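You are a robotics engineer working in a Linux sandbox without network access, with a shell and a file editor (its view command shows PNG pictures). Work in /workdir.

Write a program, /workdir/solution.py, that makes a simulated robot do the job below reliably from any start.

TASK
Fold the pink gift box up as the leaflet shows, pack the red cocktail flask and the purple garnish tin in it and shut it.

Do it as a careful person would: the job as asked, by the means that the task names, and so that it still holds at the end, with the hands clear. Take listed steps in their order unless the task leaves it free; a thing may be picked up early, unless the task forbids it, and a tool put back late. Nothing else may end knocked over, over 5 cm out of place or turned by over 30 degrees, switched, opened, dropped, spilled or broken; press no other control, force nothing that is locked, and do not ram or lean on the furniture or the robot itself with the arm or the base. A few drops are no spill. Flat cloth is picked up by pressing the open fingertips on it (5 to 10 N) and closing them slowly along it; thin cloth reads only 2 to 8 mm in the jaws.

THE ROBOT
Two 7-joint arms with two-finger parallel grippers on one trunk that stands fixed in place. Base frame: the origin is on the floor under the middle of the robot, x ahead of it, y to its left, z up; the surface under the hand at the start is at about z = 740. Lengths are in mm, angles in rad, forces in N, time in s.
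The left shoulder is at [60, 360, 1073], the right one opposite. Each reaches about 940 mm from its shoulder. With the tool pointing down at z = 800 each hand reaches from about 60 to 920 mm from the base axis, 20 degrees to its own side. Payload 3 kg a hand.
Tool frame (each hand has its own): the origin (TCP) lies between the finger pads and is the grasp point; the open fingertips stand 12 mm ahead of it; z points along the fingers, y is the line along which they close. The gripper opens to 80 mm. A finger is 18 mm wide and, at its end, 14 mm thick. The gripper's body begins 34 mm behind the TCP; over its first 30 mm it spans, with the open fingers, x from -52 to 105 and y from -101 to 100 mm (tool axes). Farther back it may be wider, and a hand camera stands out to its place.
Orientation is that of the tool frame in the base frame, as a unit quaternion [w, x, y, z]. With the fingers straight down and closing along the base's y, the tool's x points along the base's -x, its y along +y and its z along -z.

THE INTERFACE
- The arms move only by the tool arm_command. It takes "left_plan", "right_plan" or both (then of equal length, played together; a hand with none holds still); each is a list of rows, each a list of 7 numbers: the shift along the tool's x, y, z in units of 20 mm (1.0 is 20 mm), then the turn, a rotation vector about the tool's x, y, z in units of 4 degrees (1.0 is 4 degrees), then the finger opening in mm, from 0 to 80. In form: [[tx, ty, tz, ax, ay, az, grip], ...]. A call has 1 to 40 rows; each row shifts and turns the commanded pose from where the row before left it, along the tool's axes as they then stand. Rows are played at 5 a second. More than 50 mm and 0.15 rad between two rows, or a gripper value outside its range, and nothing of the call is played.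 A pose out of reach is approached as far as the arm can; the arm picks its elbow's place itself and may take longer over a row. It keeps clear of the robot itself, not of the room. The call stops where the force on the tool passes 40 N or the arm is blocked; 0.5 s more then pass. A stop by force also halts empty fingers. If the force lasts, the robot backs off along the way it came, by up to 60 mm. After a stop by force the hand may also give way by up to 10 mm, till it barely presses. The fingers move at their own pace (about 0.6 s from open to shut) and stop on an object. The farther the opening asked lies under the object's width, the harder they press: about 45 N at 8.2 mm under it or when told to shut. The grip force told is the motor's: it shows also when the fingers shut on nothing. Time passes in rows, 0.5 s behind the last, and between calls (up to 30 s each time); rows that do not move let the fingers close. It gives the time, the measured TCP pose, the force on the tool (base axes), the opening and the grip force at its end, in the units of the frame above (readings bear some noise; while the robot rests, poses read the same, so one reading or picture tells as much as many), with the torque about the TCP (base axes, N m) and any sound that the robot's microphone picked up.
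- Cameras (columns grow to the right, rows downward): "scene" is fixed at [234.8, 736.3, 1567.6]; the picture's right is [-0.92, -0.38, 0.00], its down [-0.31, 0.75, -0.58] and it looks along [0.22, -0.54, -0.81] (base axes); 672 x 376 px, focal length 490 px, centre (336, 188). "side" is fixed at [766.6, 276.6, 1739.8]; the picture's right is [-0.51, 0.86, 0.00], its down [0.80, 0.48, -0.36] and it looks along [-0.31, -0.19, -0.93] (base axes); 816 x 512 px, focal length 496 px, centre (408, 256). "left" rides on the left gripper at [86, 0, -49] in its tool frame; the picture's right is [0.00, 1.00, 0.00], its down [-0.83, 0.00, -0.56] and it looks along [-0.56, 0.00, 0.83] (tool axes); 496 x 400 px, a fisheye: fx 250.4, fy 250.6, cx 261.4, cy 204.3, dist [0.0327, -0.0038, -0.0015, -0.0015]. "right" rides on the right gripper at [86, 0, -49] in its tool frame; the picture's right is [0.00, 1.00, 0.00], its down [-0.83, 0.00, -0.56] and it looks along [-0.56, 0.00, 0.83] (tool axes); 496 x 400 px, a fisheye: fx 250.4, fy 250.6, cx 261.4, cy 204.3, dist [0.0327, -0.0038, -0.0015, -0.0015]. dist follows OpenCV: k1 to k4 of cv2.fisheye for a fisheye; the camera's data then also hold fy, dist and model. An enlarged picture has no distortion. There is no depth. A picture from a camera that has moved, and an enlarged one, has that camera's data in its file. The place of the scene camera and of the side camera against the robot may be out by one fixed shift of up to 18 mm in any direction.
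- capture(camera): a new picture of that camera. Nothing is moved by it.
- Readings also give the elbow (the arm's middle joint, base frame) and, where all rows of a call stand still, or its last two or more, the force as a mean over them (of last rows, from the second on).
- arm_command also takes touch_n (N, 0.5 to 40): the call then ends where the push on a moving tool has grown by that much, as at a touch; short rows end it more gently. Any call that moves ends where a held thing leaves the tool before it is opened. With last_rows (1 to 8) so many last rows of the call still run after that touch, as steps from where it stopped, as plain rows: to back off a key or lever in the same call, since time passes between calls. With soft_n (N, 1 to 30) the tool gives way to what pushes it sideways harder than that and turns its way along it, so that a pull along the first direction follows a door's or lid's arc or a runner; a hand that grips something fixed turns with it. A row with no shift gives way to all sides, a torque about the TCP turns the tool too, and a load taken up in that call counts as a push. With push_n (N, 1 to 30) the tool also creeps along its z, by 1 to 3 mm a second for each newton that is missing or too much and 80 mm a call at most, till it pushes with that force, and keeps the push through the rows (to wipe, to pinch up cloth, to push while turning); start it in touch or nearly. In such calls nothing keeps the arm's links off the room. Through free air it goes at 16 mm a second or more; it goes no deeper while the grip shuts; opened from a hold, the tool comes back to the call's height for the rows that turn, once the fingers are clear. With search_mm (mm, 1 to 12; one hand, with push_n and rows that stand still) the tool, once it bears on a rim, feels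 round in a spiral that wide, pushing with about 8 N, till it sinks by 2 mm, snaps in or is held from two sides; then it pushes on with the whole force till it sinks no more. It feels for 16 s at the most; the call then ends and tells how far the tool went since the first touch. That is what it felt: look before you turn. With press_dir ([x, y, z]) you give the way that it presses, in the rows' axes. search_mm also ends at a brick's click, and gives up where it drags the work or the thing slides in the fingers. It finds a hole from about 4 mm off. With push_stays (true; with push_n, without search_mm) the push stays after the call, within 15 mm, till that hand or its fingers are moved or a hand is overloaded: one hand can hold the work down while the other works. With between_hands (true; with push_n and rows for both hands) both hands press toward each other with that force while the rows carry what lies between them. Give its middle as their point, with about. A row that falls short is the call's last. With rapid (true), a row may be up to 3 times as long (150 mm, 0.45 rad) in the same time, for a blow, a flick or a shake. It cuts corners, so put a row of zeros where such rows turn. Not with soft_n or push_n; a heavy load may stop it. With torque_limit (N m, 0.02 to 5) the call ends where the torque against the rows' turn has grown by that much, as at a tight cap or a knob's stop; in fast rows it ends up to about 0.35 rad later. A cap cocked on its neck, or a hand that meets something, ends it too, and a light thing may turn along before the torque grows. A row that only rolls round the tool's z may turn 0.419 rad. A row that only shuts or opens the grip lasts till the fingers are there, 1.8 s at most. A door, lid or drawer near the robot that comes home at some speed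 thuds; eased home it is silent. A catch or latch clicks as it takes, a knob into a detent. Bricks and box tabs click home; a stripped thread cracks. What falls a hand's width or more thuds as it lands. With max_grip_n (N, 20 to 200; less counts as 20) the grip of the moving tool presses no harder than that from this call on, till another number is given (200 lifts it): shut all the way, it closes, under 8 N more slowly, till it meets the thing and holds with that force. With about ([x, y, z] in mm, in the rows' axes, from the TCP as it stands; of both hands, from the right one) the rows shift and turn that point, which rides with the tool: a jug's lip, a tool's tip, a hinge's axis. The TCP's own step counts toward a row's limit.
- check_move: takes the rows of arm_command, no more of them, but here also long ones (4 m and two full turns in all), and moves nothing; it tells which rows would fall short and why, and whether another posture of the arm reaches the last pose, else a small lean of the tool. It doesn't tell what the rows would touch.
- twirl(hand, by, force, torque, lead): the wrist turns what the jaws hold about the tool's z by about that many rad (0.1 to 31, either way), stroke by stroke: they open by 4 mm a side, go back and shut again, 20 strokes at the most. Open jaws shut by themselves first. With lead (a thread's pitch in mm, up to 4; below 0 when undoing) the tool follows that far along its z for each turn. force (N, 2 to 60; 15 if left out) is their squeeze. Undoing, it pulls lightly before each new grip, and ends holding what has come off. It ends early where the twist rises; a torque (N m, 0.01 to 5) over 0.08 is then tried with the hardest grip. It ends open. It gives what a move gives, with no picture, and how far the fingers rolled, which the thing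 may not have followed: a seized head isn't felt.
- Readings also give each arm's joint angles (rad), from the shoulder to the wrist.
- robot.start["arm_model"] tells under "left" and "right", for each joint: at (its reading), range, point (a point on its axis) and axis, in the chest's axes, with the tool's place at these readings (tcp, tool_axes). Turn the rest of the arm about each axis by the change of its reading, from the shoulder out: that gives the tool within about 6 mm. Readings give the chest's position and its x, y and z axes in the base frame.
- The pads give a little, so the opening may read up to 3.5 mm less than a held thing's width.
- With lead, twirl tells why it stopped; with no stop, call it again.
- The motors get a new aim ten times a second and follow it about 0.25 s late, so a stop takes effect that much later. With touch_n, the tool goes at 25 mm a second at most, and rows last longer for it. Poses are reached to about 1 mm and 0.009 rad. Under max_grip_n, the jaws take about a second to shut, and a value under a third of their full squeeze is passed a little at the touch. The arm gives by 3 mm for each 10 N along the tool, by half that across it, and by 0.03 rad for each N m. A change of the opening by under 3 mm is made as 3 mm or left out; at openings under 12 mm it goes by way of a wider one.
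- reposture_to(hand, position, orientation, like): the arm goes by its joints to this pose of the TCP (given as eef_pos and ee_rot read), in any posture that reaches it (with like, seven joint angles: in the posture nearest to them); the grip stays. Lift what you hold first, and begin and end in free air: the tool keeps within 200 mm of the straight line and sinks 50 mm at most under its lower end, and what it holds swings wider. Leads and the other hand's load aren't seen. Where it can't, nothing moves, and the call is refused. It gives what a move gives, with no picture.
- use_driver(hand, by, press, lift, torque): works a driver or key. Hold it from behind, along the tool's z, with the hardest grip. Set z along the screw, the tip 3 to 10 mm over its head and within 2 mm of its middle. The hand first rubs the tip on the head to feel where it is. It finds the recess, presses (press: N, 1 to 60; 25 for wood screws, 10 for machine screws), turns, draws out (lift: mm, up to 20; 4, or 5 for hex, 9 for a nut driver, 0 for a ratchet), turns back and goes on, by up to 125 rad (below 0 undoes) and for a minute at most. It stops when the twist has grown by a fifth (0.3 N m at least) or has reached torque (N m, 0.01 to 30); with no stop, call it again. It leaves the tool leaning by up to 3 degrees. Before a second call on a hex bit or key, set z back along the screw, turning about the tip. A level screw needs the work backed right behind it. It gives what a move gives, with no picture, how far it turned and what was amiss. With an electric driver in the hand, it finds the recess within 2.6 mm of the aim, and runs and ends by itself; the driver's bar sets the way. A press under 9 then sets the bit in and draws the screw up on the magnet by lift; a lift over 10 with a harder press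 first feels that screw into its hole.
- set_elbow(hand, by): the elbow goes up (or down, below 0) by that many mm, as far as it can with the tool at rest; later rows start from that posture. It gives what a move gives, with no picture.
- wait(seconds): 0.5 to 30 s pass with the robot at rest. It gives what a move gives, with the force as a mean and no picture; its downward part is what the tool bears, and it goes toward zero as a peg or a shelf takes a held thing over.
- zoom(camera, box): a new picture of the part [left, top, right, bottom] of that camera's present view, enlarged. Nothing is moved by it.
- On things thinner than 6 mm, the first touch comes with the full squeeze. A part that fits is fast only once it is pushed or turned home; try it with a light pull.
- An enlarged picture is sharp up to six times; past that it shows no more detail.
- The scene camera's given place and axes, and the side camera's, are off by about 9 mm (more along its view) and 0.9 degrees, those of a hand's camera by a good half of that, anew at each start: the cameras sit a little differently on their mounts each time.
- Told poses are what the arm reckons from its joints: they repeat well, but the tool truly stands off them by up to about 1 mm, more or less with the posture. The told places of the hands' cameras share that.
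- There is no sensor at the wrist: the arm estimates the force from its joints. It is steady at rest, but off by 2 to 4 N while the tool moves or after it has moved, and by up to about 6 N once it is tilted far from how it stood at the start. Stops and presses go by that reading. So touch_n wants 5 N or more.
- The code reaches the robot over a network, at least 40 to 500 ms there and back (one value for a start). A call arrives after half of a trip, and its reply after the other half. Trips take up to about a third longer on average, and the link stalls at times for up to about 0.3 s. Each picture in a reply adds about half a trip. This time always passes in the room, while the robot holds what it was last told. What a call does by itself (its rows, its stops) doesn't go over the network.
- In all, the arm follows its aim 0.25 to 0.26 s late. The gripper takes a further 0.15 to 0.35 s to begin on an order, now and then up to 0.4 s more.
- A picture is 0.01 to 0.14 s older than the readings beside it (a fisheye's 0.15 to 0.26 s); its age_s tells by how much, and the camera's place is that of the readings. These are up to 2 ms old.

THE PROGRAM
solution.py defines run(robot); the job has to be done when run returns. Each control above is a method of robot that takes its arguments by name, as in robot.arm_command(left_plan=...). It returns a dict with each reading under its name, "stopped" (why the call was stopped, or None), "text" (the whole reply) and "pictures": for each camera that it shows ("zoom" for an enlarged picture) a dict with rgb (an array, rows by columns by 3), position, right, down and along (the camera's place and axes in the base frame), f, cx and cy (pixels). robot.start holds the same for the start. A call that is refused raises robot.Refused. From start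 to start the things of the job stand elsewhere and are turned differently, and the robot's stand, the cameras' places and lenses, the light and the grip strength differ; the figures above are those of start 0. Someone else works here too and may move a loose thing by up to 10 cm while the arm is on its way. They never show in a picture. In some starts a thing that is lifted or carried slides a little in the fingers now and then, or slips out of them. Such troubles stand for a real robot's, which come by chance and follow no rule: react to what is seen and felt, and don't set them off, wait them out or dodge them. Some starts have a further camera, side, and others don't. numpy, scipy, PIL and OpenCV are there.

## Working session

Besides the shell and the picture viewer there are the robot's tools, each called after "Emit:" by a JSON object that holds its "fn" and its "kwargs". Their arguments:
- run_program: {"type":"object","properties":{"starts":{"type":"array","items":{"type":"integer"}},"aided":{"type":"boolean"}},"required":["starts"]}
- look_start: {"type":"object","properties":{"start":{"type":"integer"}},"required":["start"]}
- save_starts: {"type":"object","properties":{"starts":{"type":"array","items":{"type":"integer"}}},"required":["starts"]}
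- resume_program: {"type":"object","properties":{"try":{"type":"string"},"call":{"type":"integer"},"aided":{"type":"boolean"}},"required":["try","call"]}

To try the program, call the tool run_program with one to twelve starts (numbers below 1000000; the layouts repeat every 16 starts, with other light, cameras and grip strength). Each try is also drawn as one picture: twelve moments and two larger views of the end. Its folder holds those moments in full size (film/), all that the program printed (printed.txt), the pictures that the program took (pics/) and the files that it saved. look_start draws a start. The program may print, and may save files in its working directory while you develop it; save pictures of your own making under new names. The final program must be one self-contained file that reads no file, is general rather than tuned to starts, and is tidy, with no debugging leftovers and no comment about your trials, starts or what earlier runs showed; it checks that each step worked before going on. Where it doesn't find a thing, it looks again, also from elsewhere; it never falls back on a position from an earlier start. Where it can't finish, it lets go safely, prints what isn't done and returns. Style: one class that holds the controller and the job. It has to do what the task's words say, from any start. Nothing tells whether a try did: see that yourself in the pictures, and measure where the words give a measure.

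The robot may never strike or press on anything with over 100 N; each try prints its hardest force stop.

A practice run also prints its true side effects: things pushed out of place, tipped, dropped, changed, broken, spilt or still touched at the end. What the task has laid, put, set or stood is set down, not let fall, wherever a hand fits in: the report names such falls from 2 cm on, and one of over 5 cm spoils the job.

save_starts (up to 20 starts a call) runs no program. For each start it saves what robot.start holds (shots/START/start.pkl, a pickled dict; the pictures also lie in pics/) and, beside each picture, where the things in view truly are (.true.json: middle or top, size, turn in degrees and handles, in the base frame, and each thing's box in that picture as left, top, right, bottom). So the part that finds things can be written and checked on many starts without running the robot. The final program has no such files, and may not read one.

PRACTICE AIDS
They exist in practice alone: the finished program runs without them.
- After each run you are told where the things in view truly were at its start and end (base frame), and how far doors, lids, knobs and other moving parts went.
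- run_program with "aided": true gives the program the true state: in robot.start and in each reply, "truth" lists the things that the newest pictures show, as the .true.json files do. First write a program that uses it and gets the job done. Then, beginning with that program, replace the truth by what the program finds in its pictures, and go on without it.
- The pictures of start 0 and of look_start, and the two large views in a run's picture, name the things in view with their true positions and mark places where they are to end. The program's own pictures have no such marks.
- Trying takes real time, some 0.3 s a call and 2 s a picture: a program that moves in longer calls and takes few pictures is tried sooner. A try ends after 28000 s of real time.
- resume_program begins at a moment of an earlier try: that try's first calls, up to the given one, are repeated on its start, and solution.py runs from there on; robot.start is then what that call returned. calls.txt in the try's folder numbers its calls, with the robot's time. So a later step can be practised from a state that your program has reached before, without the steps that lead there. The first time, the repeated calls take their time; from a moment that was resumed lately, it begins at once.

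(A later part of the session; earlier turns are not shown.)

Emit:
{"fn": "run_program", "kwargs": {"starts": [10,3,0,4], "aided": true}}

```text
start 10: the program ran to its end; ended at 688 s after 437 calls; force stops 0; side effects: none; picture: runs/042_start10/film.png
truly, at the start (base frame, mm): pink gift box middle [651.0, 149.0, 741.0], turned -165.0 degrees; red cocktail flask middle [637.0, -246.0, 749.0], turned -106.0 degrees; pink gift box inside top [651.0, 147.0, 743.0], turned -165.0 degrees; purple garnish tin middle [806.0, -267.0, 748.0], turned 112.0 degrees; pink gift box right front ear middle [524.0, 226.0, 741.0], turned to -0.0 degrees (shut 90.0, open 0.0); pink gift box wall top middle [615.0, 282.0, 741.0], turned to -0.0 degrees (shut 90.0, open 0.0); pink gift box front wall middle [623.0, 253.0, 741.0], turned to -0.0 degrees (shut 90.0, open 0.0); pink gift box inner wall middle [607.0, 311.0, 741.0], turned to -0.0 degrees (shut 90.0, open 0.0); pink gift box right side middle [551.0, 122.0, 741.0], turned to -0.0 degrees (shut 90.0, open 0.0); pink gift box left front ear middle [723.0, 279.0, 741.0], turned to -0.0 degrees (shut 90.0, open 0.0); pink gift box right lid wing middle [617.0, -82.0, 741.0], turned to 0.0 degrees (shut 90.0, open 0.0); pink gift box lid flap middle [731.0, -150.0, 741.0], turned to 0.0 degrees (shut 90.0, open 0.0); pink gift box left side middle [751.0, 176.0, 741.0], turned to -0.0 degrees (shut 90.0, open 0.0); pink gift box right back ear middle [579.0, 18.0, 741.0], turned to 0.0 degrees (shut 90.0, open 0.0); pink gift box lid middle [706.0, -55.0, 741.0], turned to 0.0 degrees (shut 90.0, open 0.0); pink gift box back wall middle [679.0, 44.0, 741.0], turned to -0.0 degrees (shut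 90.0, open 0.0)
truly, at the end (base frame, mm): pink gift box middle [558.0, 175.0, 742.0], turned -178.0 degrees; red cocktail flask middle [637.0, -246.0, 749.0], turned -106.0 degrees; pink gift box inside top [558.0, 174.0, 743.0], turned -178.0 degrees; purple garnish tin middle [806.0, -267.0, 748.0], turned 112.0 degrees; pink gift box wall top middle [554.0, 289.0, 786.0], turned to 51.1 degrees (shut 90.0, open 0.0); pink gift box inner wall middle [555.0, 264.0, 799.0], turned to 57.3 degrees (shut 90.0, open 0.0); pink gift box right front ear middle [502.0, 255.0, 773.0], turned to 83.8 degrees (shut 90.0, open 0.0); pink gift box right lid wing middle [473.0, -42.0, 742.0], turned to 0.5 degrees (shut 90.0, open 0.0); pink gift box front wall middle [554.0, 274.0, 762.0], turned to 51.0 degrees (shut 90.0, open 0.0); pink gift box lid flap middle [569.0, -134.0, 742.0], turned to 0.1 degrees (shut 90.0, open 0.0); pink gift box left front ear middle [607.0, 259.0, 773.0], turned to 82.7 degrees (shut 90.0, open 0.0); pink gift box lid middle [565.0, -36.0, 741.0], turned to 0.0 degrees (shut 90.0, open 0.0); pink gift box right side middle [476.0, 172.0, 768.0], turned to 79.5 degrees (shut 90.0, open 0.0); pink gift box left lid wing middle [643.0, -36.0, 761.0], turned to 74.3 degrees (shut 90.0, open 0.0); pink gift box right back ear middle [508.0, 93.0, 773.0], turned to 85.2 degrees (shut 90.0, open 0.0); pink gift box back wall middle [562.0, 67.0, 741.0], turned to -0.0 degrees (shut 90.0, open 0.0)
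truly, parts that move: pink gift box right front ear turns from 90 (shut) to 0 (open) degrees: -0 at the start, -0 to 142.6 on the way, 83.8 at the end; pink gift box wall top turns from 90 (shut) to 0 (open) degrees: -0 at the start, -0.2 to 97.6 on the way, 51.1 at the end; pink gift box front wall turns from 90 (shut) to 0 (open) degrees: -0 at the start, -1 to 91.3 on the way, 51 at the end; pink gift box inner wall turns from 90 (shut) to 0 (open) degrees: -0 at the start, -0.1 to 108.6 on the way, 57.3 at the end; pink gift box right side turns from 90 (shut) to 0 (open) degrees: -0 at the start, -0 to 127.2 on the way, 79.5 at the end; pink gift box left front ear turns from 90 (shut) to 0 (open) degrees: -0 at the start, -0 to 140.2 on the way, 82.7 at the end; pink gift box right lid wing turns from 90 (shut) to 0 (open) degrees: 0 at the start, 0 to 0.5 on the way, 0.5 at the end; pink gift box lid flap turns from 90 (shut) to 0 (open) degrees: 0 at the start, 0 to 0.1 on the way, 0.1 at the end

start 3: the program ran to its end; ended at 633 s after 341 calls; force stops 3, the hardest at 48 N; side effects: none; picture: runs/042_start3/film.png
truly, at the start (base frame, mm): pink gift box middle [649.0, 300.0, 741.0], turned 17.0 degrees; red cocktail flask middle [631.0, -22.0, 749.0], turned 77.0 degrees; pink gift box inside top [649.0, 301.0, 743.0], turned 17.0 degrees; purple garnish tin middle [865.0, 46.0, 748.0], turned 150.0 degrees; pink gift box left back ear middle [519.0, 372.0, 741.0], turned to 0.0 degrees (shut 90.0, open 0.0); pink gift box left side middle [551.0, 269.0, 741.0], turned to -0.0 degrees (shut 90.0, open 0.0); pink gift box left lid wing middle [497.0, 477.0, 741.0], turned to 0.0 degrees (shut 90.0, open 0.0); pink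 gift box back wall middle [617.0, 403.0, 741.0], turned to -0.0 degrees (shut 90.0, open 0.0); pink gift box left front ear middle [583.0, 166.0, 741.0], turned to -0.0 degrees (shut 90.0, open 0.0); pink gift box lid middle [586.0, 501.0, 741.0], turned to 0.0 degrees (shut 90.0, open 0.0); pink gift box front wall middle [682.0, 196.0, 741.0], turned to -0.0 degrees (shut 90.0, open 0.0); pink gift box right back ear middle [715.0, 433.0, 741.0], turned to 0.0 degrees (shut 90.0, open 0.0); pink gift box wall top middle [690.0, 168.0, 741.0], turned to -0.0 degrees (shut 90.0, open 0.0); pink gift box right side middle [748.0, 331.0, 741.0], turned to -0.0 degrees (shut 90.0, open 0.0); pink gift box lid flap middle [557.0, 595.0, 741.0], turned to 0.0 degrees (shut 90.0, open 0.0); pink gift box right lid wing middle [673.0, 532.0, 741.0], turned to 0.0 degrees (shut 90.0, open 0.0)
truly, at the end (base frame, mm): pink gift box middle [561.0, 171.0, 742.0], turned 177.0 degrees; red cocktail flask middle [758.0, -107.0, 749.0], turned 77.0 degrees; pink gift box inside top [561.0, 169.0, 743.0], turned 177.0 degrees; purple garnish tin middle [865.0, 46.0, 748.0], turned 150.0 degrees; pink gift box inner wall middle [566.0, 260.0, 802.0], turned to 52.6 degrees (shut 90.0, open 0.0); pink gift box wall top middle [568.0, 284.0, 787.0], turned to 48.3 degrees (shut 90.0, open 0.0); pink gift box right front ear middle [513.0, 255.0, 773.0], turned to 84.3 degrees (shut 90.0, open 0.0); pink gift box lid flap middle [543.0, -138.0, 741.0], turned to -0.0 degrees (shut 90.0, open 0.0); pink gift box right lid wing middle [457.0, -38.0, 742.0], turned to 0.1 degrees (shut 90.0, open 0.0); pink gift box front wall middle [567.0, 269.0, 763.0], turned to 52.0 degrees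 (shut 90.0, open 0.0); pink gift box lid middle [549.0, -40.0, 741.0], turned to 0.0 degrees (shut 90.0, open 0.0); pink gift box left front ear middle [621.0, 248.0, 775.0], turned to 84.3 degrees (shut 90.0, open 0.0); pink gift box right side middle [480.0, 175.0, 768.0], turned to 78.8 degrees (shut 90.0, open 0.0); pink gift box left lid wing middle [641.0, -49.0, 742.0], turned to 0.2 degrees (shut 90.0, open 0.0); pink gift box right back ear middle [504.0, 93.0, 773.0], turned to 85.8 degrees (shut 90.0, open 0.0); pink gift box back wall middle [555.0, 63.0, 742.0], turned to -0.0 degrees (shut 90.0, open 0.0)
truly, parts that move: pink gift box left back ear turns from 90 (shut) to 0 (open) degrees: 0 at the start, 0 to 142.3 on the way, 83.3 at the end; pink gift box left side turns from 90 (shut) to 0 (open) degrees: -0 at the start, -0 to 127 on the way, 75 at the end; pink gift box left lid wing turns from 90 (shut) to 0 (open) degrees: 0 at the start, 0 to 0.2 on the way, 0.2 at the end; pink gift box back wall turns from 90 (shut) to 0 (open) degrees: -0 at the start, -1.6 to 13.4 on the way, -0 at the end; pink gift box left front ear turns from 90 (shut) to 0 (open) degrees: -0 at the start, -0 to 142.9 on the way, 84.3 at the end; pink gift box lid turns from 90 (shut) to 0 (open) degrees: 0 at the start, -0.7 to 0.2 on the way, 0 at the end; pink gift box front wall turns from 90 (shut) to 0 (open) degrees: -0 at the start, -1.6 to 91.3 on the way, 52 at the end; pink gift box right back ear turns from 90 (shut) to 0 (open) degrees: 0 at the start, 0 to 145.9 on the way, 85.8 at the end

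start 0: the program ran to its end; ended at 100 s after 101 calls; force stops 0; side effects: none; picture: runs/042_start0/film.png
truly, at the start (base frame, mm): pink gift box middle [458.0, 306.0, 741.0], turned -176.0 degrees; red cocktail flask middle [666.0, -131.0, 749.0], turned -35.0 degrees; pink gift box inside top [458.0, 304.0, 743.0], turned -176.0 degrees; purple garnish tin middle [408.0, -93.0, 748.0], turned 162.0 degrees; pink gift box lid flap middle [481.0, -3.0, 741.0], turned to 0.0 degrees (shut 90.0, open 0.0); pink gift box lid middle [474.0, 95.0, 741.0], turned to 0.0 degrees (shut 90.0, open 0.0); pink gift box left lid wing middle [567.0, 99.0, 741.0], turned to 0.0 degrees (shut 90.0, open 0.0); pink gift box front wall middle [450.0, 414.0, 741.0], turned to -0.0 degrees (shut 90.0, open 0.0); pink gift box right lid wing middle [382.0, 85.0, 741.0], turned to 0.0 degrees (shut 90.0, open 0.0); pink gift box left side middle [561.0, 314.0, 741.0], turned to -0.0 degrees (shut 90.0, open 0.0); pink gift box wall top middle [448.0, 444.0, 741.0], turned to -0.0 degrees (shut 90.0, open 0.0); pink gift box right side middle [355.0, 298.0, 741.0], turned to -0.0 degrees (shut 90.0, open 0.0); pink gift box left front ear middle [553.0, 421.0, 741.0], turned to -0.0 degrees (shut 90.0, open 0.0); pink gift box right front ear middle [348.0, 406.0, 741.0], turned to -0.0 degrees (shut 90.0, open 0.0); pink gift box back wall middle [466.0, 198.0, 741.0], turned to -0.0 degrees (shut 90.0, open 0.0); pink gift box inner wall middle [446.0, 473.0, 741.0], turned to -0.0 degrees (shut 90.0, open 0.0)
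truly, at the end (base frame, mm): pink gift box middle [458.0, 307.0, 741.0], turned -176.0 degrees; red cocktail flask middle [666.0, -131.0, 749.0], turned -35.0 degrees; pink gift box inside top [459.0, 305.0, 743.0], turned -176.0 degrees; purple garnish tin middle [408.0, -226.0, 748.0], turned 161.0 degrees; pink gift box right front ear middle [355.0, 407.0, 760.0], turned to 0.0 degrees (shut 90.0, open 0.0); pink gift box front wall middle [450.0, 415.0, 742.0], turned to 0.0 degrees (shut 90.0, open 0.0); pink gift box wall top middle [448.0, 445.0, 742.0], turned to -0.0 degrees (shut 90.0, open 0.0); pink gift box right side middle [363.0, 300.0, 760.0], turned to 45.0 degrees (shut 90.0, open 0.0); pink gift box inner wall middle [446.0, 474.0, 742.0], turned to -0.0 degrees (shut 90.0, open 0.0); pink gift box left front ear middle [553.0, 422.0, 742.0], turned to 0.0 degrees (shut 90.0, open 0.0); pink gift box left side middle [561.0, 315.0, 742.0], turned to 0.0 degrees (shut 90.0, open 0.0); pink gift box lid flap middle [482.0, -2.0, 741.0], turned to 0.0 degrees (shut 90.0, open 0.0); pink gift box right back ear middle [372.0, 192.0, 760.0], turned to 0.0 degrees (shut 90.0, open 0.0); pink gift box back wall middle [467.0, 199.0, 741.0], turned to -0.0 degrees (shut 90.0, open 0.0); pink gift box left back ear middle [569.0, 207.0, 742.0], turned to 0.0 degrees (shut 90.0, open 0.0); pink gift box right lid wing middle [383.0, 86.0, 741.0], turned to -0.0 degrees (shut 90.0, open 0.0)
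truly, parts that move: pink gift box lid flap turns from 90 (shut) to 0 (open) degrees: 0 at the start, 0 to 0 on the way, 0 at the end; pink gift box lid turns from 90 (shut) to 0 (open) degrees: 0 at the start, 0 to 0 on the way, -0 at the end; pink gift box left lid wing turns from 90 (shut) to 0 (open) degrees: 0 at the start, 0 to 0 on the way, 0 at the end; pink gift box front wall turns from 90 (shut) to 0 (open) degrees: -0 at the start, -0 to -0 on the way, 0 at the end; pink gift box right lid wing turns from 90 (shut) to 0 (open) degrees: 0 at the start, 0 to 0 on the way, -0 at the end; pink gift box left side turns from 90 (shut) to 0 (open) degrees: -0 at the start, -0 to -0 on the way, 0 at the end; pink gift box wall top turns from 90 (shut) to 0 (open) degrees: -0 at the start, -0 to -0 on the way, -0 at the end; pink gift box right side turns from 90 (shut) to 0 (open) degrees: -0 at the start, -0.1 to 81.5 on the way, 45 at the end

start 4: the program ran to its end; ended at 917 s after 595 calls; force stops 6, the hardest at 49 N; side effects: none; picture: runs/042_start4/film.png
truly, at the start (base frame, mm): pink gift box middle [671.0, 89.0, 741.0], turned -160.0 degrees; red cocktail flask middle [585.0, -340.0, 749.0], turned -5.0 degrees; pink gift box inside top [671.0, 87.0, 743.0], turned -160.0 degrees; purple garnish tin middle [791.0, -290.0, 748.0], turned 149.0 degrees; pink gift box front wall middle [633.0, 190.0, 741.0], turned to -0.0 degrees (shut 90.0, open 0.0); pink gift box left side middle [767.0, 125.0, 741.0], turned to -0.0 degrees (shut 90.0, open 0.0); pink gift box left front ear middle [729.0, 225.0, 741.0], turned to -0.0 degrees (shut 90.0, open 0.0); pink gift box wall top middle [622.0, 218.0, 741.0],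 turned to -0.0 degrees (shut 90.0, open 0.0); pink gift box inner wall middle [612.0, 246.0, 741.0], turned to -0.0 degrees (shut 90.0, open 0.0); pink gift box right side middle [574.0, 53.0, 741.0], turned to -0.0 degrees (shut 90.0, open 0.0); pink gift box right lid wing middle [659.0, -145.0, 741.0], turned to 0.0 degrees (shut 90.0, open 0.0); pink gift box right front ear middle [536.0, 153.0, 741.0], turned to -0.0 degrees (shut 90.0, open 0.0); pink gift box back wall middle [708.0, -13.0, 741.0], turned to -0.0 degrees (shut 90.0, open 0.0); pink gift box left back ear middle [805.0, 24.0, 741.0], turned to 0.0 degrees (shut 90.0, open 0.0); pink gift box lid flap middle [779.0, -201.0, 741.0], turned to 0.0 degrees (shut 90.0, open 0.0); pink gift box right back ear middle [612.0, -48.0, 741.0], turned to 0.0 degrees (shut 90.0, open 0.0)
truly, at the end (base frame, mm): pink gift box middle [600.0, 183.0, 741.0], turned -178.0 degrees; red cocktail flask middle [595.0, 201.0, 752.0], turned -88.0 degrees; pink gift box inside top [600.0, 181.0, 743.0], turned -178.0 degrees; purple garnish tin middle [601.0, 144.0, 751.0], turned 47.0 degrees; pink gift box lid flap middle [608.0, -3.0, 933.0], turned to 47.7 degrees (shut 90.0, open 0.0); pink gift box right lid wing middle [533.0, 39.0, 858.0], turned to 88.0 degrees (shut 90.0, open 0.0); pink gift box wall top middle [597.0, 261.0, 795.0], turned to 88.6 degrees (shut 90.0, open 0.0); pink gift box lid middle [606.0, 26.0, 845.0], turned to 19.0 degrees (shut 90.0, open 0.0); pink gift box right front ear middle [550.0, 259.0, 768.0], turned to 89.6 degrees (shut 90.0, open 0.0); pink gift box front wall middle [597.0, 264.0, 768.0], turned to 89.5 degrees (shut 90.0, open 0.0); pink gift box inner wall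 middle [597.0, 257.0, 768.0], turned to 90.7 degrees (shut 90.0, open 0.0); pink gift box right side middle [524.0, 179.0, 768.0], turned to 90.0 degrees (shut 90.0, open 0.0); pink gift box left front ear middle [644.0, 263.0, 768.0], turned to 89.6 degrees (shut 90.0, open 0.0); pink gift box left lid wing middle [683.0, 45.0, 857.0], turned to 75.9 degrees (shut 90.0, open 0.0); red oak chip tin middle [595.0, 620.0, 763.0], turned -90.0 degrees; pink gift box right back ear middle [556.0, 101.0, 768.0], turned to 86.7 degrees (shut 90.0, open 0.0)
truly, parts that move: pink gift box front wall turns from 90 (shut) to 0 (open) degrees: -0 at the start, -1.2 to 91.3 on the way, 89.5 at the end; pink gift box left side turns from 90 (shut) to 0 (open) degrees: -0 at the start, -0 to 134.7 on the way, 89 at the end; pink gift box left front ear turns from 90 (shut) to 0 (open) degrees: -0 at the start, -0.6 to 138.9 on the way, 89.6 at the end; pink gift box wall top turns from 90 (shut) to 0 (open) degrees: -0 at the start, -0.2 to 97.6 on the way, 88.6 at the end; pink gift box inner wall turns from 90 (shut) to 0 (open) degrees: -0 at the start, -0.1 to 106.7 on the way, 90.7 at the end; pink gift box right side turns from 90 (shut) to 0 (open) degrees: -0 at the start, -0 to 127.5 on the way, 90 at the end; pink gift box right lid wing turns from 90 (shut) to 0 (open) degrees: 0 at the start, -0.2 to 149.2 on the way, 88 at the end; pink gift box right front ear turns from 90 (shut) to 0 (open) degrees: -0 at the start, -0 to 145.5 on the way, 89.6 at the end
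```

```bash
cd /workdir; cat runs/042_start10/log.txt | cut -c1-220
```

```text
== #0 survey the table
[18] #18 flask (array([ 639.4, -244.6]), 344) ([637.0, -246.0, 749.0], -16.0, 0)
[18] #18 tin (array([ 807., -265.]), 135) ([806.0, -267.0, 748.0], 202.0, 0)
edge 460.0 -325.0 station [551. 180.] pose [650.7 150.7 105.1] [-0.3  1.8  0. ] mount [-1.4 -1.8 -3.3  0.8  0.3  0.4 -2.5 -3.2 -1.1  0.4  0.2  0. ]
== #18 raise the near side
[30] #26 press r n117 1.00 (651,151,105) e[0.2 2.1 0.3] 
[42] #34 raise_near_side l n121 0.99 (650,152,105) e[-0.5  2.6 -0. ] 
[67] #45 raise_near_side l n106 0.98 (651,151,104) e[-0.9  2.6 -0. ] s+46/46
== #45 raise the far side
[75] #51 pinch_side l n127 0.99 (650,149,105) e[-1.2  1.5  0.1] s+46/46
[88] #61 square_up l n112 0.98 (549,180,90) e[-0.4  2.5 -0.1] s+46/46
[88] #62 raise_far_side l n112 0.98 (549,180,90) e[-0.4  2.8 -0.1] 
[92] #65 press r n94 1.00 (549,180,90) e[-0.6  2.1  0.2] 
[100] #70 raise_far_side l n106 0.99 (549,180,90) e[-0.1  2.3 -0.1] 
  NOTE #72 travel/prise: the left forearm leant on something, up to 19 N
  NOTE #73 prise/fold: the left forearm leant on something, up to 27 N
  NOTE #74 prise/fold: the left forearm leant on something, up to 34 N
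  NOTE #75 prise/fold: left hand out of reach, approached as far as the arm can: row 1 (row 1: the arm would meet the other arm; short by 2.0 mm and 0.07 rad)
  NOTE #75 prise/fold: the left forearm leant on something, up to 31 N
raise the far side: a pose is out of reach
  NOTE #76 let_go/stand_clear: the left forearm leant on something, up to 31 N
  NOTE #77 grip/let_go: the left forearm leant on something, up to 31 N
  NOTE #78 let_go/stand_clear: the left forearm leant on something, up to 32 N
  NOTE #79 rise/release: right hand out of reach, approached as far as the arm can: row 3 (row 3: the arm would meet the other arm; short by 16.0 mm and 0.0 rad)
The right hand does not come free: a pose is out of reach
[123] #85 find_box l n386 0.99 (547,180,91) e[-0.5  2.5  0.1] s+46/46 s-3
[128] #88 raise_far_side l n109 0.98 (548,181,91) e[-0.2  2.9  0. ] 
[132] #91 press r n96 1.00 (547,180,91) e[-0.9  2.2  0.2] 
[139] #96 raise_far_side l n104 0.98 (547,181,91) e[-0.3  2.9  0.1] 
[162] #107 raise_far_side l n96 1.00 (546,181,92) e[-0.1  2.8  0. ] s-44/44
== #107 set the sides upright
[164] #109 set_sides l n101 1.00 (546,181,92) e[-0.4  2.7 -0. ] 
[171] #112 pinch_side r n123 0.92 (545,182,92) e[-1.3  3.5  0.1] s+47/46
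[189] #119 set_sides l n96 1.00 (544,182,92) e[0.  2.7 0.1] s-44/42
[212] #127 set_sides l n96 0.95 (544,183,92) e[-0.4  3.2  0.1] s-79/78
[219] #133 set_sides r n132 0.99 (543,182,92) e[-1.5  2.2  0.4] s+77
== #133 fold in a back ear
[219] #134 clamp r n130 0.99 (543,182,92) e[-0.8  2.2  0.2] s+76
[222] #137 pinch_side l n146 0.94 (548,183,92) e[3.3 3.4 0.2] s+84/75
[227] #142 clamp r n132 0.99 (548,182,92) e[-0.6  1.9 -0. ] 
[249] #150 fold_ear r n138 0.99 (548,183,93) e[-0.4  2.   0.1] be-84/84
== #150 fold in a back ear
[268] #158 fold_ear r n148 0.99 (548,183,92) e[-0.6  2.2  0.2] be+85/86
== #158 fold in a front ear
[274] #164 clamp l n94 0.98 (548,183,92) e[-0.9  2.7 -0.3] s+76
[277] #167 pinch_side r n165 0.99 (548,184,92) e[-0.4  3.6  0. ] s+76/75
[282] #172 clamp l n94 0.97 (549,183,92) e[-0.5  2.5  0. ] 
[304] #180 fold_ear l n100 0.97 (550,183,92) e[-0.7  2.5 -0.1] fe-85/83
== #180 fold in a front ear
[324] #188 fold_ear l n107 0.97 (550,184,92) e[-0.3  2.5  0. ] fe+87/84
== #188 raise the front wall
[348] #199 raise_front l n107 0.98 (550,181,92) e[ 0.7  0.6 -0. ] fr51/50
== #199 roll the inner wall
  NOTE #207 squeeze/roll_front: stopped in row 4 (left hand): the held thing left the tool; the commanded pose is now the measured one
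  NOTE #209 squeeze/roll_front: stopped in row 4 (left hand): the held thing left the tool; the commanded pose is now the measured one
[384] #221 roll_front r n168 1.00 (552,180,92) e[-0.8  2.3  0.1] ri90/70 in90/108
[388] #224 roll_front l n71 1.00 (552,179,92) e[-0.3  1.8 -0.1] fr88/90 ri93/70 in90/108
== #224 lock the tabs
[388] #225 lock_tabs r n166 1.00 (552,180,92) e[-0.7  2.2  0.1] ri93/70 in90/108
[393] #228 press l n138 0.96 (552,180,92) e[-0.1  2.6 -0. ] ri93/70 in90/108
[404] #236 lock_tabs l n71 1.00 (552,179,92) e[-0.4  1.3 -0. ] fr88/90 ri93/70 in90/108
== #236 lock the tabs
[404] #237 lock_tabs r n166 1.00 (551,180,92) e[-1.   1.9  0.1] ri93/70 in90/108
[409] #240 press l n123 0.99 (552,181,92) e[-0.6  2.6  0. ] ri93/70 in90/108
[420] #248 lock_tabs l n71 1.00 (551,180,92) e[-0.6  1.2  0. ] fr88/90 ri93/70 in90/108
lock the tabs: not done yet
[420] #249 lock_tabs r n168 1.00 (551,180,92) e[-0.8  1.8  0.1] ri93/70 in90/108
[425] #252 press l n153 0.96 (552,181,92) e[0.1 2.2 0. ] ri93/70 in90/108
[435] #259 lock_tabs l n71 1.00 (552,179,92) e[-0.2  0.9  0.1] fr87/90 ri93/70 in90/107
lock the tabs: not done yet
[435] #260 lock_tabs r n169 1.00 (551,180,92) e[-0.8  1.7  0.1] ri93/70 in90/107
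[439] #263 press l n112 1.00 (553,180,92) e[ 0.8  2.1 -0. ] ri93/70 in90/107
[451] #271 lock_tabs l n70 1.00 (551,179,92) e[ 0.1  0.9 -0.1] fr88/90 ri93/70 in90/107
lock the tabs: not done yet
== #271 make room
[459] #276 flask (array([ 639. , -244.1]), 344) ([637.0, -246.0, 749.0], -16.0, 0)
[459] #277 tin (array([ 805., -266.]), 180) ([806.0, -267.0, 748.0], 202.0, 0)
== #277 crease a wing
[462] #280 crease_wing r n136 0.91 (551,178,92) e[-0.3  0.1 -0.1] ri93/70 in90/107
[466] #283 press l n92 1.00 (550,180,92) e[-1.1  1.7  0. ] ri93/70 in90/107
[473] #288 crease_wing r n103 0.84 (550,178,92) e[-1.   0.2  0.1] ri93/70 in90/107
  NOTE #293 prise/fold: right hand out of reach, approached as far as the arm can: row 2 (row 2: the arm would meet the other arm; short by 2.0 mm and 0.087 rad)
crease a wing: a pose is out of reach
[502] #305 find_box l n426 0.99 (553,179,91) e[-0.6  1.6  0. ] ri93/70 in90/106 s+89/88 w-2/1
[505] #308 crease_wing r n141 0.93 (552,178,91) e[-1.3  0.4  0.1] ri93/70 in90/106
[509] #311 press l n93 1.00 (552,180,91) e[-1.5  1.8  0.1] ri93/70 in90/106
[516] #316 crease_wing r n102 0.89 (552,178,91) e[-1.5  0.2  0.2] ri93/70 in90/105
  NOTE #321 prise/fold: right hand out of reach, approached as far as the arm can: row 2 (row 2: the arm would meet the other arm; short by 1.0 mm and 0.052 rad)
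crease a wing: a pose is out of reach
[540] #333 find_box l n358 0.84 (555,178,89) e[-1.   1.5  0. ] fr88/52 ri93/51 in90/58 s+81/80 w-2/1 fe-90/83
[544] #336 crease_wing r n146 0.99 (555,177,89) e[-1.3  0.1  0.1] fr87/52 ri93/51 in90/58 fe-90/83
[548] #339 press l n92 1.00 (554,179,89) e[-1.8  1.8  0.1] in90/58 fe-90/83
[555] #344 crease_wing r n103 0.90 (554,177,89) e[-1.3  0.   0.1] in90/58 fe-90/83
[594] #355 crease_wing r n96 0.99 (559,175,87) e[-1.3  0.6  0.3] in90/57 w-93/92 fe-90/83
== #355 crease a wing
[598] #359 crease_wing r n124 0.99 (560,175,87) e[-1.   0.7  0.2] in90/57 fe-90/83
[600] #362 press l n81 1.00 (560,176,87) e[-1.1  1.7  0.1] in90/57 fe-90/83
[607] #367 crease_wing r n121 1.00 (560,175,87) e[-1.   0.4 -0. ] in90/57 fe-90/83
     check ['row 7 (row 7: the arm would meet the other arm; short by 6.0 mm and 0.017 rad; another posture of the arm reaches the last pose)']
     check ['row 8 (row 8: the arm would meet the other arm; short by 6.0 mm and 0.017 rad; another posture of the arm reaches the last pose)']
     check ['row 7, 8 (row 7: the arm would meet the other arm; short by 17.0 mm and 0.07 rad; another posture of the arm reaches the last pose)']
     check ['row 8, 9 (row 8: the arm would meet the other arm; short by 17.0 mm and 0.07 rad; another posture of the arm reaches the last pose)']
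crease a wing: the right hand finds no way
[618] #380 find_box l n364 0.84 (568,172,90) e[-0.6  1.8  0.1] fr87/51 ri93/51 in90/57 s+80/79 w+-2/0 fe-90/83
[623] #383 pinch_side l n83 0.60 FAILED T(569,171,90) fr51 ri51 in57 s+79 fe+85 be+85 s-80 fe-83 be-84
crease a wing: the box does not look as it should
[631] #390 find_box l n355 0.83 (568,172,90) e[-0.7  1.7  0.1] fr87/51 ri93/51 in90/57 s+80/79 w+-1/0 fe-90/83
[636] #393 pinch_side l n98 0.70 (572,198,89) e[ 3.1 27.7 -0.4] fr85/51 ri93/51 in90/57 s+90/79 fe-90/83
crease a wing: the box has been moved
[644] #400 find_box l n366 0.84 (568,172,90) e[-0.5  1.6  0. ] fr84/51 ri93/51 in90/57 s+80/79 w+-1/0 fe-90/83
[649] #403 pinch_side l n96 0.78 (571,171,89) e[ 2.5  0.5 -0.8] fr86/51 ri93/51 in90/57 s+82/79 fe-90/83
[660] #413 square_up l n55 0.80 (552,180,90) e[ 0.3  1.7 -0. ] fr86/51 ri93/51 in90/57 s+80/80 fe-90/83
[664] #416 crease_wing r n145 0.99 (550,178,90) e[-1.   0.4  0.1] fr86/51 ri93/51 in90/57 fe-90/83
[670] #419 press l n88 1.00 (551,180,90) e[-0.6  1.8  0.1] in90/57 fe-90/83
[677] #424 crease_wing r n135 0.99 (550,178,90) e[-0.8  0.2  0. ] in90/57 fe-90/83
     check ['row 6 (row 6: the arm would meet the other arm; short by 6.0 mm and 0.017 rad; another posture of the arm reaches the last pose)']
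     check ['row 7 (row 7: the arm would meet the other arm; short by 6.0 mm and 0.017 rad; another posture of the arm reaches the last pose)']
     check ['row 6, 7 (row 6: the arm would meet the other arm; short by 13.0 mm and 0.052 rad; another posture of the arm reaches the last pose)']
     check ['row 7, 8 (row 7: the arm would meet the other arm; short by 13.0 mm and 0.052 rad; another posture of the arm reaches the last pose)']
crease a wing: the right hand finds no way
[688] #437 find_box l n357 0.84 (557,177,92) e[-1.1  1.3  0.1] fr85/51 ri93/51 in90/57 s+80/80 w+-2/0 fe-90/83
Stopped: could not crease a wing. Not done: the back wall and the lid, packing, shutting the box.
END 687.8 T(558,175,92) fr51 ri51 in57 s+80 fe+84 be+85 w-74 fe-83
```

```bash
cd /workdir; cat runs/042_start4/log.txt | cut -c1-200 | sed -n 1,400p
```

```text
== #0 survey the table
[18] #18 flask (array([ 583.7, -338.4]), 85) ([585.0, -340.0, 749.0], 85.0, 0)
[18] #18 tin (array([ 790.5, -288.5]), 315) ([791.0, -290.0, 748.0], 239.0, 0)
edge 510.0 -425.0 station [601. 161.] pose [668.7  90.7 110.5] [-1.8  1.9 -0. ] mount [ 4.6  0.3 -2.7 -0.  -0.2 -0.1 -2.7  2.6 -4.7  0.2 -0.7  0.1]
== #18 raise the near side
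[30] #26 press r n110 0.99 (668,91,110) e[-2.2  2.2 -0.1] 
[41] #34 raise_near_side l n115 0.97 (669,91,110) e[-1.9  2.3 -0.1] 
[65] #45 raise_near_side l n106 0.97 (670,91,110) e[-2.   2.3 -0.2] s+45/45
== #45 raise the far side
[73] #51 pinch_side l n133 1.00 (668,89,110) e[-2.8  0.9 -0. ] s+46/45
[86] #61 square_up l n107 0.96 (599,160,90) e[-1.5  2.1 -0.3] s+45/45
[86] #62 raise_far_side l n108 0.96 (599,160,90) e[-1.6  2.1 -0.3] 
[90] #65 press r n99 0.98 (598,159,90) e[-2.5  1.6 -0. ] 
[96] #70 raise_far_side l n101 0.95 (599,160,90) e[-1.2  2.2 -0.1] 
  NOTE #72 travel/prise: the left forearm leant on something, up to 18 N
  NOTE #72 travel/prise: stopped in row 18 (right hand): the arm was blocked (hand on something outside); the commanded pose is now the measured one
raise the far side: stopped in row 18 (right hand): the arm was blocked (hand on something outside); the commanded pose is now the measured one
  NOTE #73 let_go/stand_clear: the left forearm leant on something, up to 4 N
  NOTE #74 grip/let_go: the left forearm leant on something, up to 4 N
  NOTE #75 let_go/stand_clear: the left forearm leant on something, up to 8 N
  NOTE #76 rise/release: right hand out of reach, approached as far as the arm can: row 3 (row 3: the arm would meet the other arm; short by 25.0 mm and 0.0 rad)
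The right hand does not come free: a pose is out of reach
[112] #82 find_box l n393 1.00 (597,159,90) e[-2.6  1.7 -0.1] s+46/45 s-0
[117] #85 raise_far_side l n108 0.96 (599,160,90) e[-1.8  2.6 -0.3] 
[121] #88 press r n97 1.00 (597,159,90) e[-2.8  1.8 -0.1] 
[129] #94 raise_far_side l n100 0.97 (598,160,90) e[-1.7  2.6 -0.2] 
  NOTE #96 travel/prise: the left forearm leant on something, up to 10 N
  NOTE #96 travel/prise: stopped in row 18 (right hand): the force on the tool passed its limit at 40 N (the readings are from after the stop); the commanded pose is now the measured one
raise the far side: stopped in row 18 (right hand): the force on the tool passed its limit at 40 N (the readings are from after the stop); the commanded pose is now the measured one
  NOTE #100 rise/release: right hand out of reach, approached as far as the arm can: row 3 (row 3: the arm would meet the other arm; short by 29.0 mm and 0.0 rad)
The right hand does not come free: a pose is out of reach
[145] #106 find_box l n392 1.00 (597,159,90) e[-2.7  1.6 -0. ] s+46/45 s-0
[150] #109 raise_far_side l n109 0.97 (598,160,90) e[-1.2  2.4  0.1] 
[154] #112 press r n99 0.99 (597,159,90) e[-2.5  1.7  0. ] 
[162] #118 raise_far_side l n100 0.95 (599,160,90) e[-1.3  2.3 -0.1] 
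  NOTE #120 travel/prise: the left forearm leant on something, up to 13 N
  NOTE #120 travel/prise: stopped in row 18 (right hand): the force on the tool passed its limit at 40 N (the readings are from after the stop); the commanded pose is now the measured one
raise the far side: stopped in row 18 (right hand): the force on the tool passed its limit at 40 N (the readings are from after the stop); the commanded pose is now the measured one
  NOTE #121 let_go/stand_clear: the left forearm leant on something, up to 5 N
  NOTE #122 grip/let_go: the left forearm leant on something, up to 5 N
  NOTE #123 let_go/stand_clear: the left forearm leant on something, up to 6 N
  NOTE #124 rise/release: right hand out of reach, approached as far as the arm can: row 3 (row 3: the arm would meet the other arm; short by 29.0 mm and 0.0 rad)
The right hand does not come free: a pose is out of reach
[178] #130 find_box l n396 1.00 (597,158,90) e[-2.8  1.5  0. ] s+46/45 s-0
[183] #133 raise_far_side l n106 0.97 (598,159,90) e[-1.7  2.3 -0.1] 
[187] #136 press r n96 1.00 (597,159,90) e[-2.7  1.6  0. ] 
[194] #141 raise_far_side l n98 0.96 (598,159,90) e[-1.8  2.5 -0.2] 
[217] #152 raise_far_side l n92 0.98 (596,161,91) e[-0.9  2.1  0.1] s-44/44
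== #152 set the sides upright
[219] #154 set_sides l n99 0.97 (596,160,91) e[-1.2  2.3 -0. ] 
[225] #157 pinch_side r n121 0.92 (593,160,92) e[-4.   2.3  0.2] s+47/45
[243] #164 set_sides l n94 0.97 (592,160,91) e[-0.7  2.3  0. ] s-43/43
[267] #172 set_sides l n95 1.00 (591,161,91) e[-1.5  2.  -0.2] s-79/79
[273] #178 set_sides r n140 0.99 (589,160,92) e[-3.1  1.9  0.3] s+77
== #178 fold in a back ear
[279] #183 pinch_side l n158 0.97 (589,159,91) e[-3.1  1.2 -0. ] s+77/75
[290] #193 square_up l n98 0.98 (600,162,90) e[-1.7  2.2 -0. ] s+75/75
[294] #196 clamp r n146 0.99 (599,162,90) e[-2.2  1.9  0.1] s+76
[297] #199 pinch_side l n129 0.94 (600,162,90) e[-1.2  1.8 -0. ] s+75/75
[302] #204 clamp r n148 0.99 (600,163,91) e[-2.7  2.2  0.1] 
[324] #212 fold_ear r n147 0.97 (601,164,91) e[-2.4  2.   0.1] be-82/83
== #212 fold in a back ear
[342] #220 fold_ear r n154 0.99 (601,163,91) e[-2.2  2.2  0.1] be+87/86
== #220 fold in a front ear
[348] #226 clamp l n96 0.98 (602,163,90) e[-2.   2.  -0.3] s+76
[351] #229 pinch_side r n165 1.00 (602,163,91) e[-1.8  2.8 -0.3] s+76/75
[356] #234 clamp l n98 0.98 (603,162,90) e[-1.4  1.8 -0.1] 
[377] #242 fold_ear l n100 1.00 (604,162,90) e[-1.8  1.7 -0.2] fe-84/82
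== #242 fold in a front ear
[396] #250 fold_ear l n106 0.99 (604,162,90) e[-1.7  1.9 -0.2] fe+90/86
== #250 raise the front wall
[421] #261 raise_front l n109 0.98 (602,160,90) e[-2.3  0.6  0. ] fr51/50
== #261 roll the inner wall
  NOTE #268 squeeze/roll_front: stopped in row 5 (left hand): the held thing left the tool; the commanded pose is now the measured one
  NOTE #270 squeeze/roll_front: stopped in row 3 (left hand): the held thing left the tool; the commanded pose is now the measured one
  NOTE #272 squeeze/roll_front: stopped in row 4 (left hand): the held thing left the tool; the commanded pose is now the measured one
[458] #284 roll_front r n165 0.98 (606,158,89) e[-1.9  2.4  0.1] ri90/79 in90/100
[462] #287 roll_front l n68 0.94 (606,157,89) e[-1.4  0.9 -0.1] fr89/90 ri90/79 in90/100
== #287 lock the tabs
[462] #288 lock_tabs r n165 0.98 (606,158,89) e[-1.9  2.5 -0. ] ri90/79 in90/100
[466] #291 press l n119 0.99 (606,157,89) e[-1.5  1.5  0.1] ri90/79 in90/100
  NOTE #294 press/lock_tabs: heard: click, click
[477] #299 lock_tabs l n69 0.96 (606,157,90) e[-1.5  0.4  0. ] fr89/90
== #299 make room
[485] #304 flask (array([ 583.2, -339.2]), 84) ([585.0, -340.0, 749.0], 85.0, 0)
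[485] #305 tin (array([ 790., -290.]), 360) ([791.0, -290.0, 748.0], 239.0, 0)
== #305 crease a wing
[488] #308 crease_wing r n138 0.95 (606,156,89) e[-1.2 -0.2 -0.2] 
[492] #311 press l n95 1.00 (604,158,90) e[-2.2  1.2 -0. ] 
[498] #316 crease_wing r n103 0.93 (605,156,90) e[-1.7 -0.2 -0.2] 
[527] #327 crease_wing r n97 0.87 (611,153,87) e[-2.   0.5 -0.1] w-90/89
== #327 crease a wing
[531] #331 crease_wing r n134 1.00 (611,153,87) e[-2.1  0.1  0.1] 
[533] #334 press l n86 1.00 (611,154,87) e[-2.   1.1  0.1] 
[540] #339 crease_wing r n127 0.97 (612,153,86) e[-1.7  0.2 -0.1] 
[568] #350 crease_wing r n147 0.94 (607,151,89) e[-2.  -0.2  0.1] w+89/88
== #350 crease the flap
[572] #354 crease_flap r n165 0.93 (614,147,92) e[-1.7 -0.2 -0. ] w-89/78
[574] #357 press l n76 1.00 (615,148,92) e[-1.1  1.1 -0.1] 
[580] #362 crease_flap r n140 0.96 (614,147,92) e[-1.8  0.  -0.1] 
[602] #373 crease_flap r n140 0.95 (614,147,92) e[-1.9 -1.   0. ] fl50/48
== #373 lift the lid
[612] #379 pinch_side l n185 0.96 (617,149,92) e[1.8 0.8 0.2] s+87/89
[623] #389 square_up l n71 0.96 (600,161,90) e[-1.3  0.5 -0.2] s+89/89
[627] #392 clamp r n164 0.99 (600,163,90) e[-1.7  2.2  0.1] s+90
[629] #395 pinch_side l n123 0.84 (600,162,90) e[-1.1  1.1  0.1] s+93/89
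[634] #400 clamp r n161 0.99 (598,163,90) e[-1.9  2.1  0.3] 
[657] #413 lift_lid r n221 0.92 (600,163,90) e[-1.9  1.4  0.1] ba18/19
== #413 raise the back wall
[683] #422 raise_back r n215 0.92 (600,162,90) e[-2.1  1.1  0. ] ba40/40
== #422 pack the flask
[689] #428 pack l n71 0.97 (600,162,90) e[-1.6  0.3 -0.1] 
[694] #433 flask (array([ 583.8, -335.1]), 85) ([585.0, -340.0, 749.0], 85.0, 0)
[705] #441 deliver l n71 0.97 (600,162,90) e[-1.8  0.3 -0.3] 
[714] #448 flask (array([599.5, 184. ]), 360) ([596.0, 183.0, 752.0], 0.0, 0)
== #448 pack the tin
[714] #449 pack l n70 0.96 (600,164,90) e[-1.7  0.8 -0.2] 
[720] #454 tin (array([ 792., -287.]), 360) ([791.0, -290.0, 748.0], 239.0, 0)
[731] #462 deliver l n70 0.97 (600,164,90) e[-1.6  0.6 -0.3] 
[740] #469 tin (array([598.5, 124.5]), 45) ([600.0, 127.0, 751.0], 135.0, 0)
== #469 shut the lid
[745] #472 clamp r n242 0.94 (600,164,90) e[-1.8  1.1 -0.2] s+90/90
[748] #475 pinch_side l n137 1.00 (601,164,91) e[-0.7  1.   0.3] s+90/90
[753] #480 clamp r n210 0.90 (598,164,90) e[-2.2  0.9  0.1] 
  NOTE #488 lower_lid/shut_lid: stopped in row 14 (right hand): the force on the tool passed its limit at 47 N (the readings are from after the stop); the commanded pose is now the measured one
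shut the lid: stopped in row 14 (right hand): the force on the tool passed its limit at 47 N (the readings are from after the stop); the commanded pose is now the measured one
[777] #494 find_box l n371 0.95 (599,187,91) e[-2.1 -0.1  0.3] ba48 li13/18 fl55/48 s+90/90
[782] #497 pinch_side l n150 0.94 (603,187,90) e[2.  0.5 0. ] s+90/90
[794] #507 square_up l n72 0.96 (601,162,90) e[-1.   0.4  0. ] fl55/48 s+90/90
[797] #510 clamp r n246 0.95 (600,162,90) e[-2.   0.3 -0.1] s+91/90
[801] #513 pinch_side l n106 1.00 (601,163,91) e[-0.8  1.2  0.2] s+90/90
[805] #518 clamp r n212 0.90 (599,163,91) e[-2.2  0.7  0. ] 
  NOTE #526 lower_lid/shut_lid: stopped in row 14 (right hand): the force on the tool passed its limit at 49 N (the readings are from after the stop); the commanded pose is now the measured one
shut the lid: stopped in row 14 (right hand): the force on the tool passed its limit at 49 N (the readings are from after the stop); the commanded pose is now the measured one
[829] #532 find_box l n395 0.99 (599,183,92) e[-1.7  0.7  0.1] ba41 li21/18 fl48/48 s+89/90
[834] #535 pinch_side l n155 0.94 (602,183,92) e[1.5 0.9 0. ] s+88/90
[847] #545 square_up l n72 0.96 (598,163,90) e[-1.   0.7  0.3] s+90/90
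[849] #548 clamp r n245 0.95 (597,163,90) e[-1.6  0.8  0.2] s+90/90
[853] #551 pinch_side l n122 1.00 (598,163,91) e[-0.6  1.2  0.6] s+90/90
[858] #556 clamp r n210 0.90 (597,163,90) e[-1.7  1.1  0. ] 
  NOTE #564 lower_lid/shut_lid: stopped in row 14 (right hand): the force on the tool passed its limit at 49 N (the readings are from after the stop); the commanded pose is now the measured one
shut the lid: stopped in row 14 (right hand): the force on the tool passed its limit at 49 N (the readings are from after the stop); the commanded pose is now the measured one
[881] #570 find_box l n402 0.99 (598,172,91) e[-1.9  0.8  0.4] ba41 li21/19 fl46/48 s+88/90
[884] #573 clamp r n234 0.94 (598,172,91) e[-1.7  0.6 -0. ] s+90/90
[889] #576 pinch_side l n119 1.00 (599,172,92) e[-1.1  0.9  0.3] s+90/90
[894] #581 clamp r n215 0.90 (597,173,92) e[-2.   1.3 -0.1] 
  NOTE #589 lower_lid/shut_lid: stopped in row 14 (right hand): the force on the tool passed its limit at 49 N (the readings are from after the stop); the commanded pose is now the measured one
shut the lid: stopped in row 14 (right hand): the force on the tool passed its limit at 49 N (the readings are from after the stop); the commanded pose is now the measured one
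[917] #595 find_box l n394 0.99 (598,183,93) e[-2.1  0.5  0.1] ba41 li21/19 fl48/48 s+89/90
Stopped: could not shut the lid. Not done: shutting the box.
END 917.2 T(600,183,93) fr90 ri89 in91 li19 fl48 s+90 w+88 fe+90 be+87 w-76 fe-90
```

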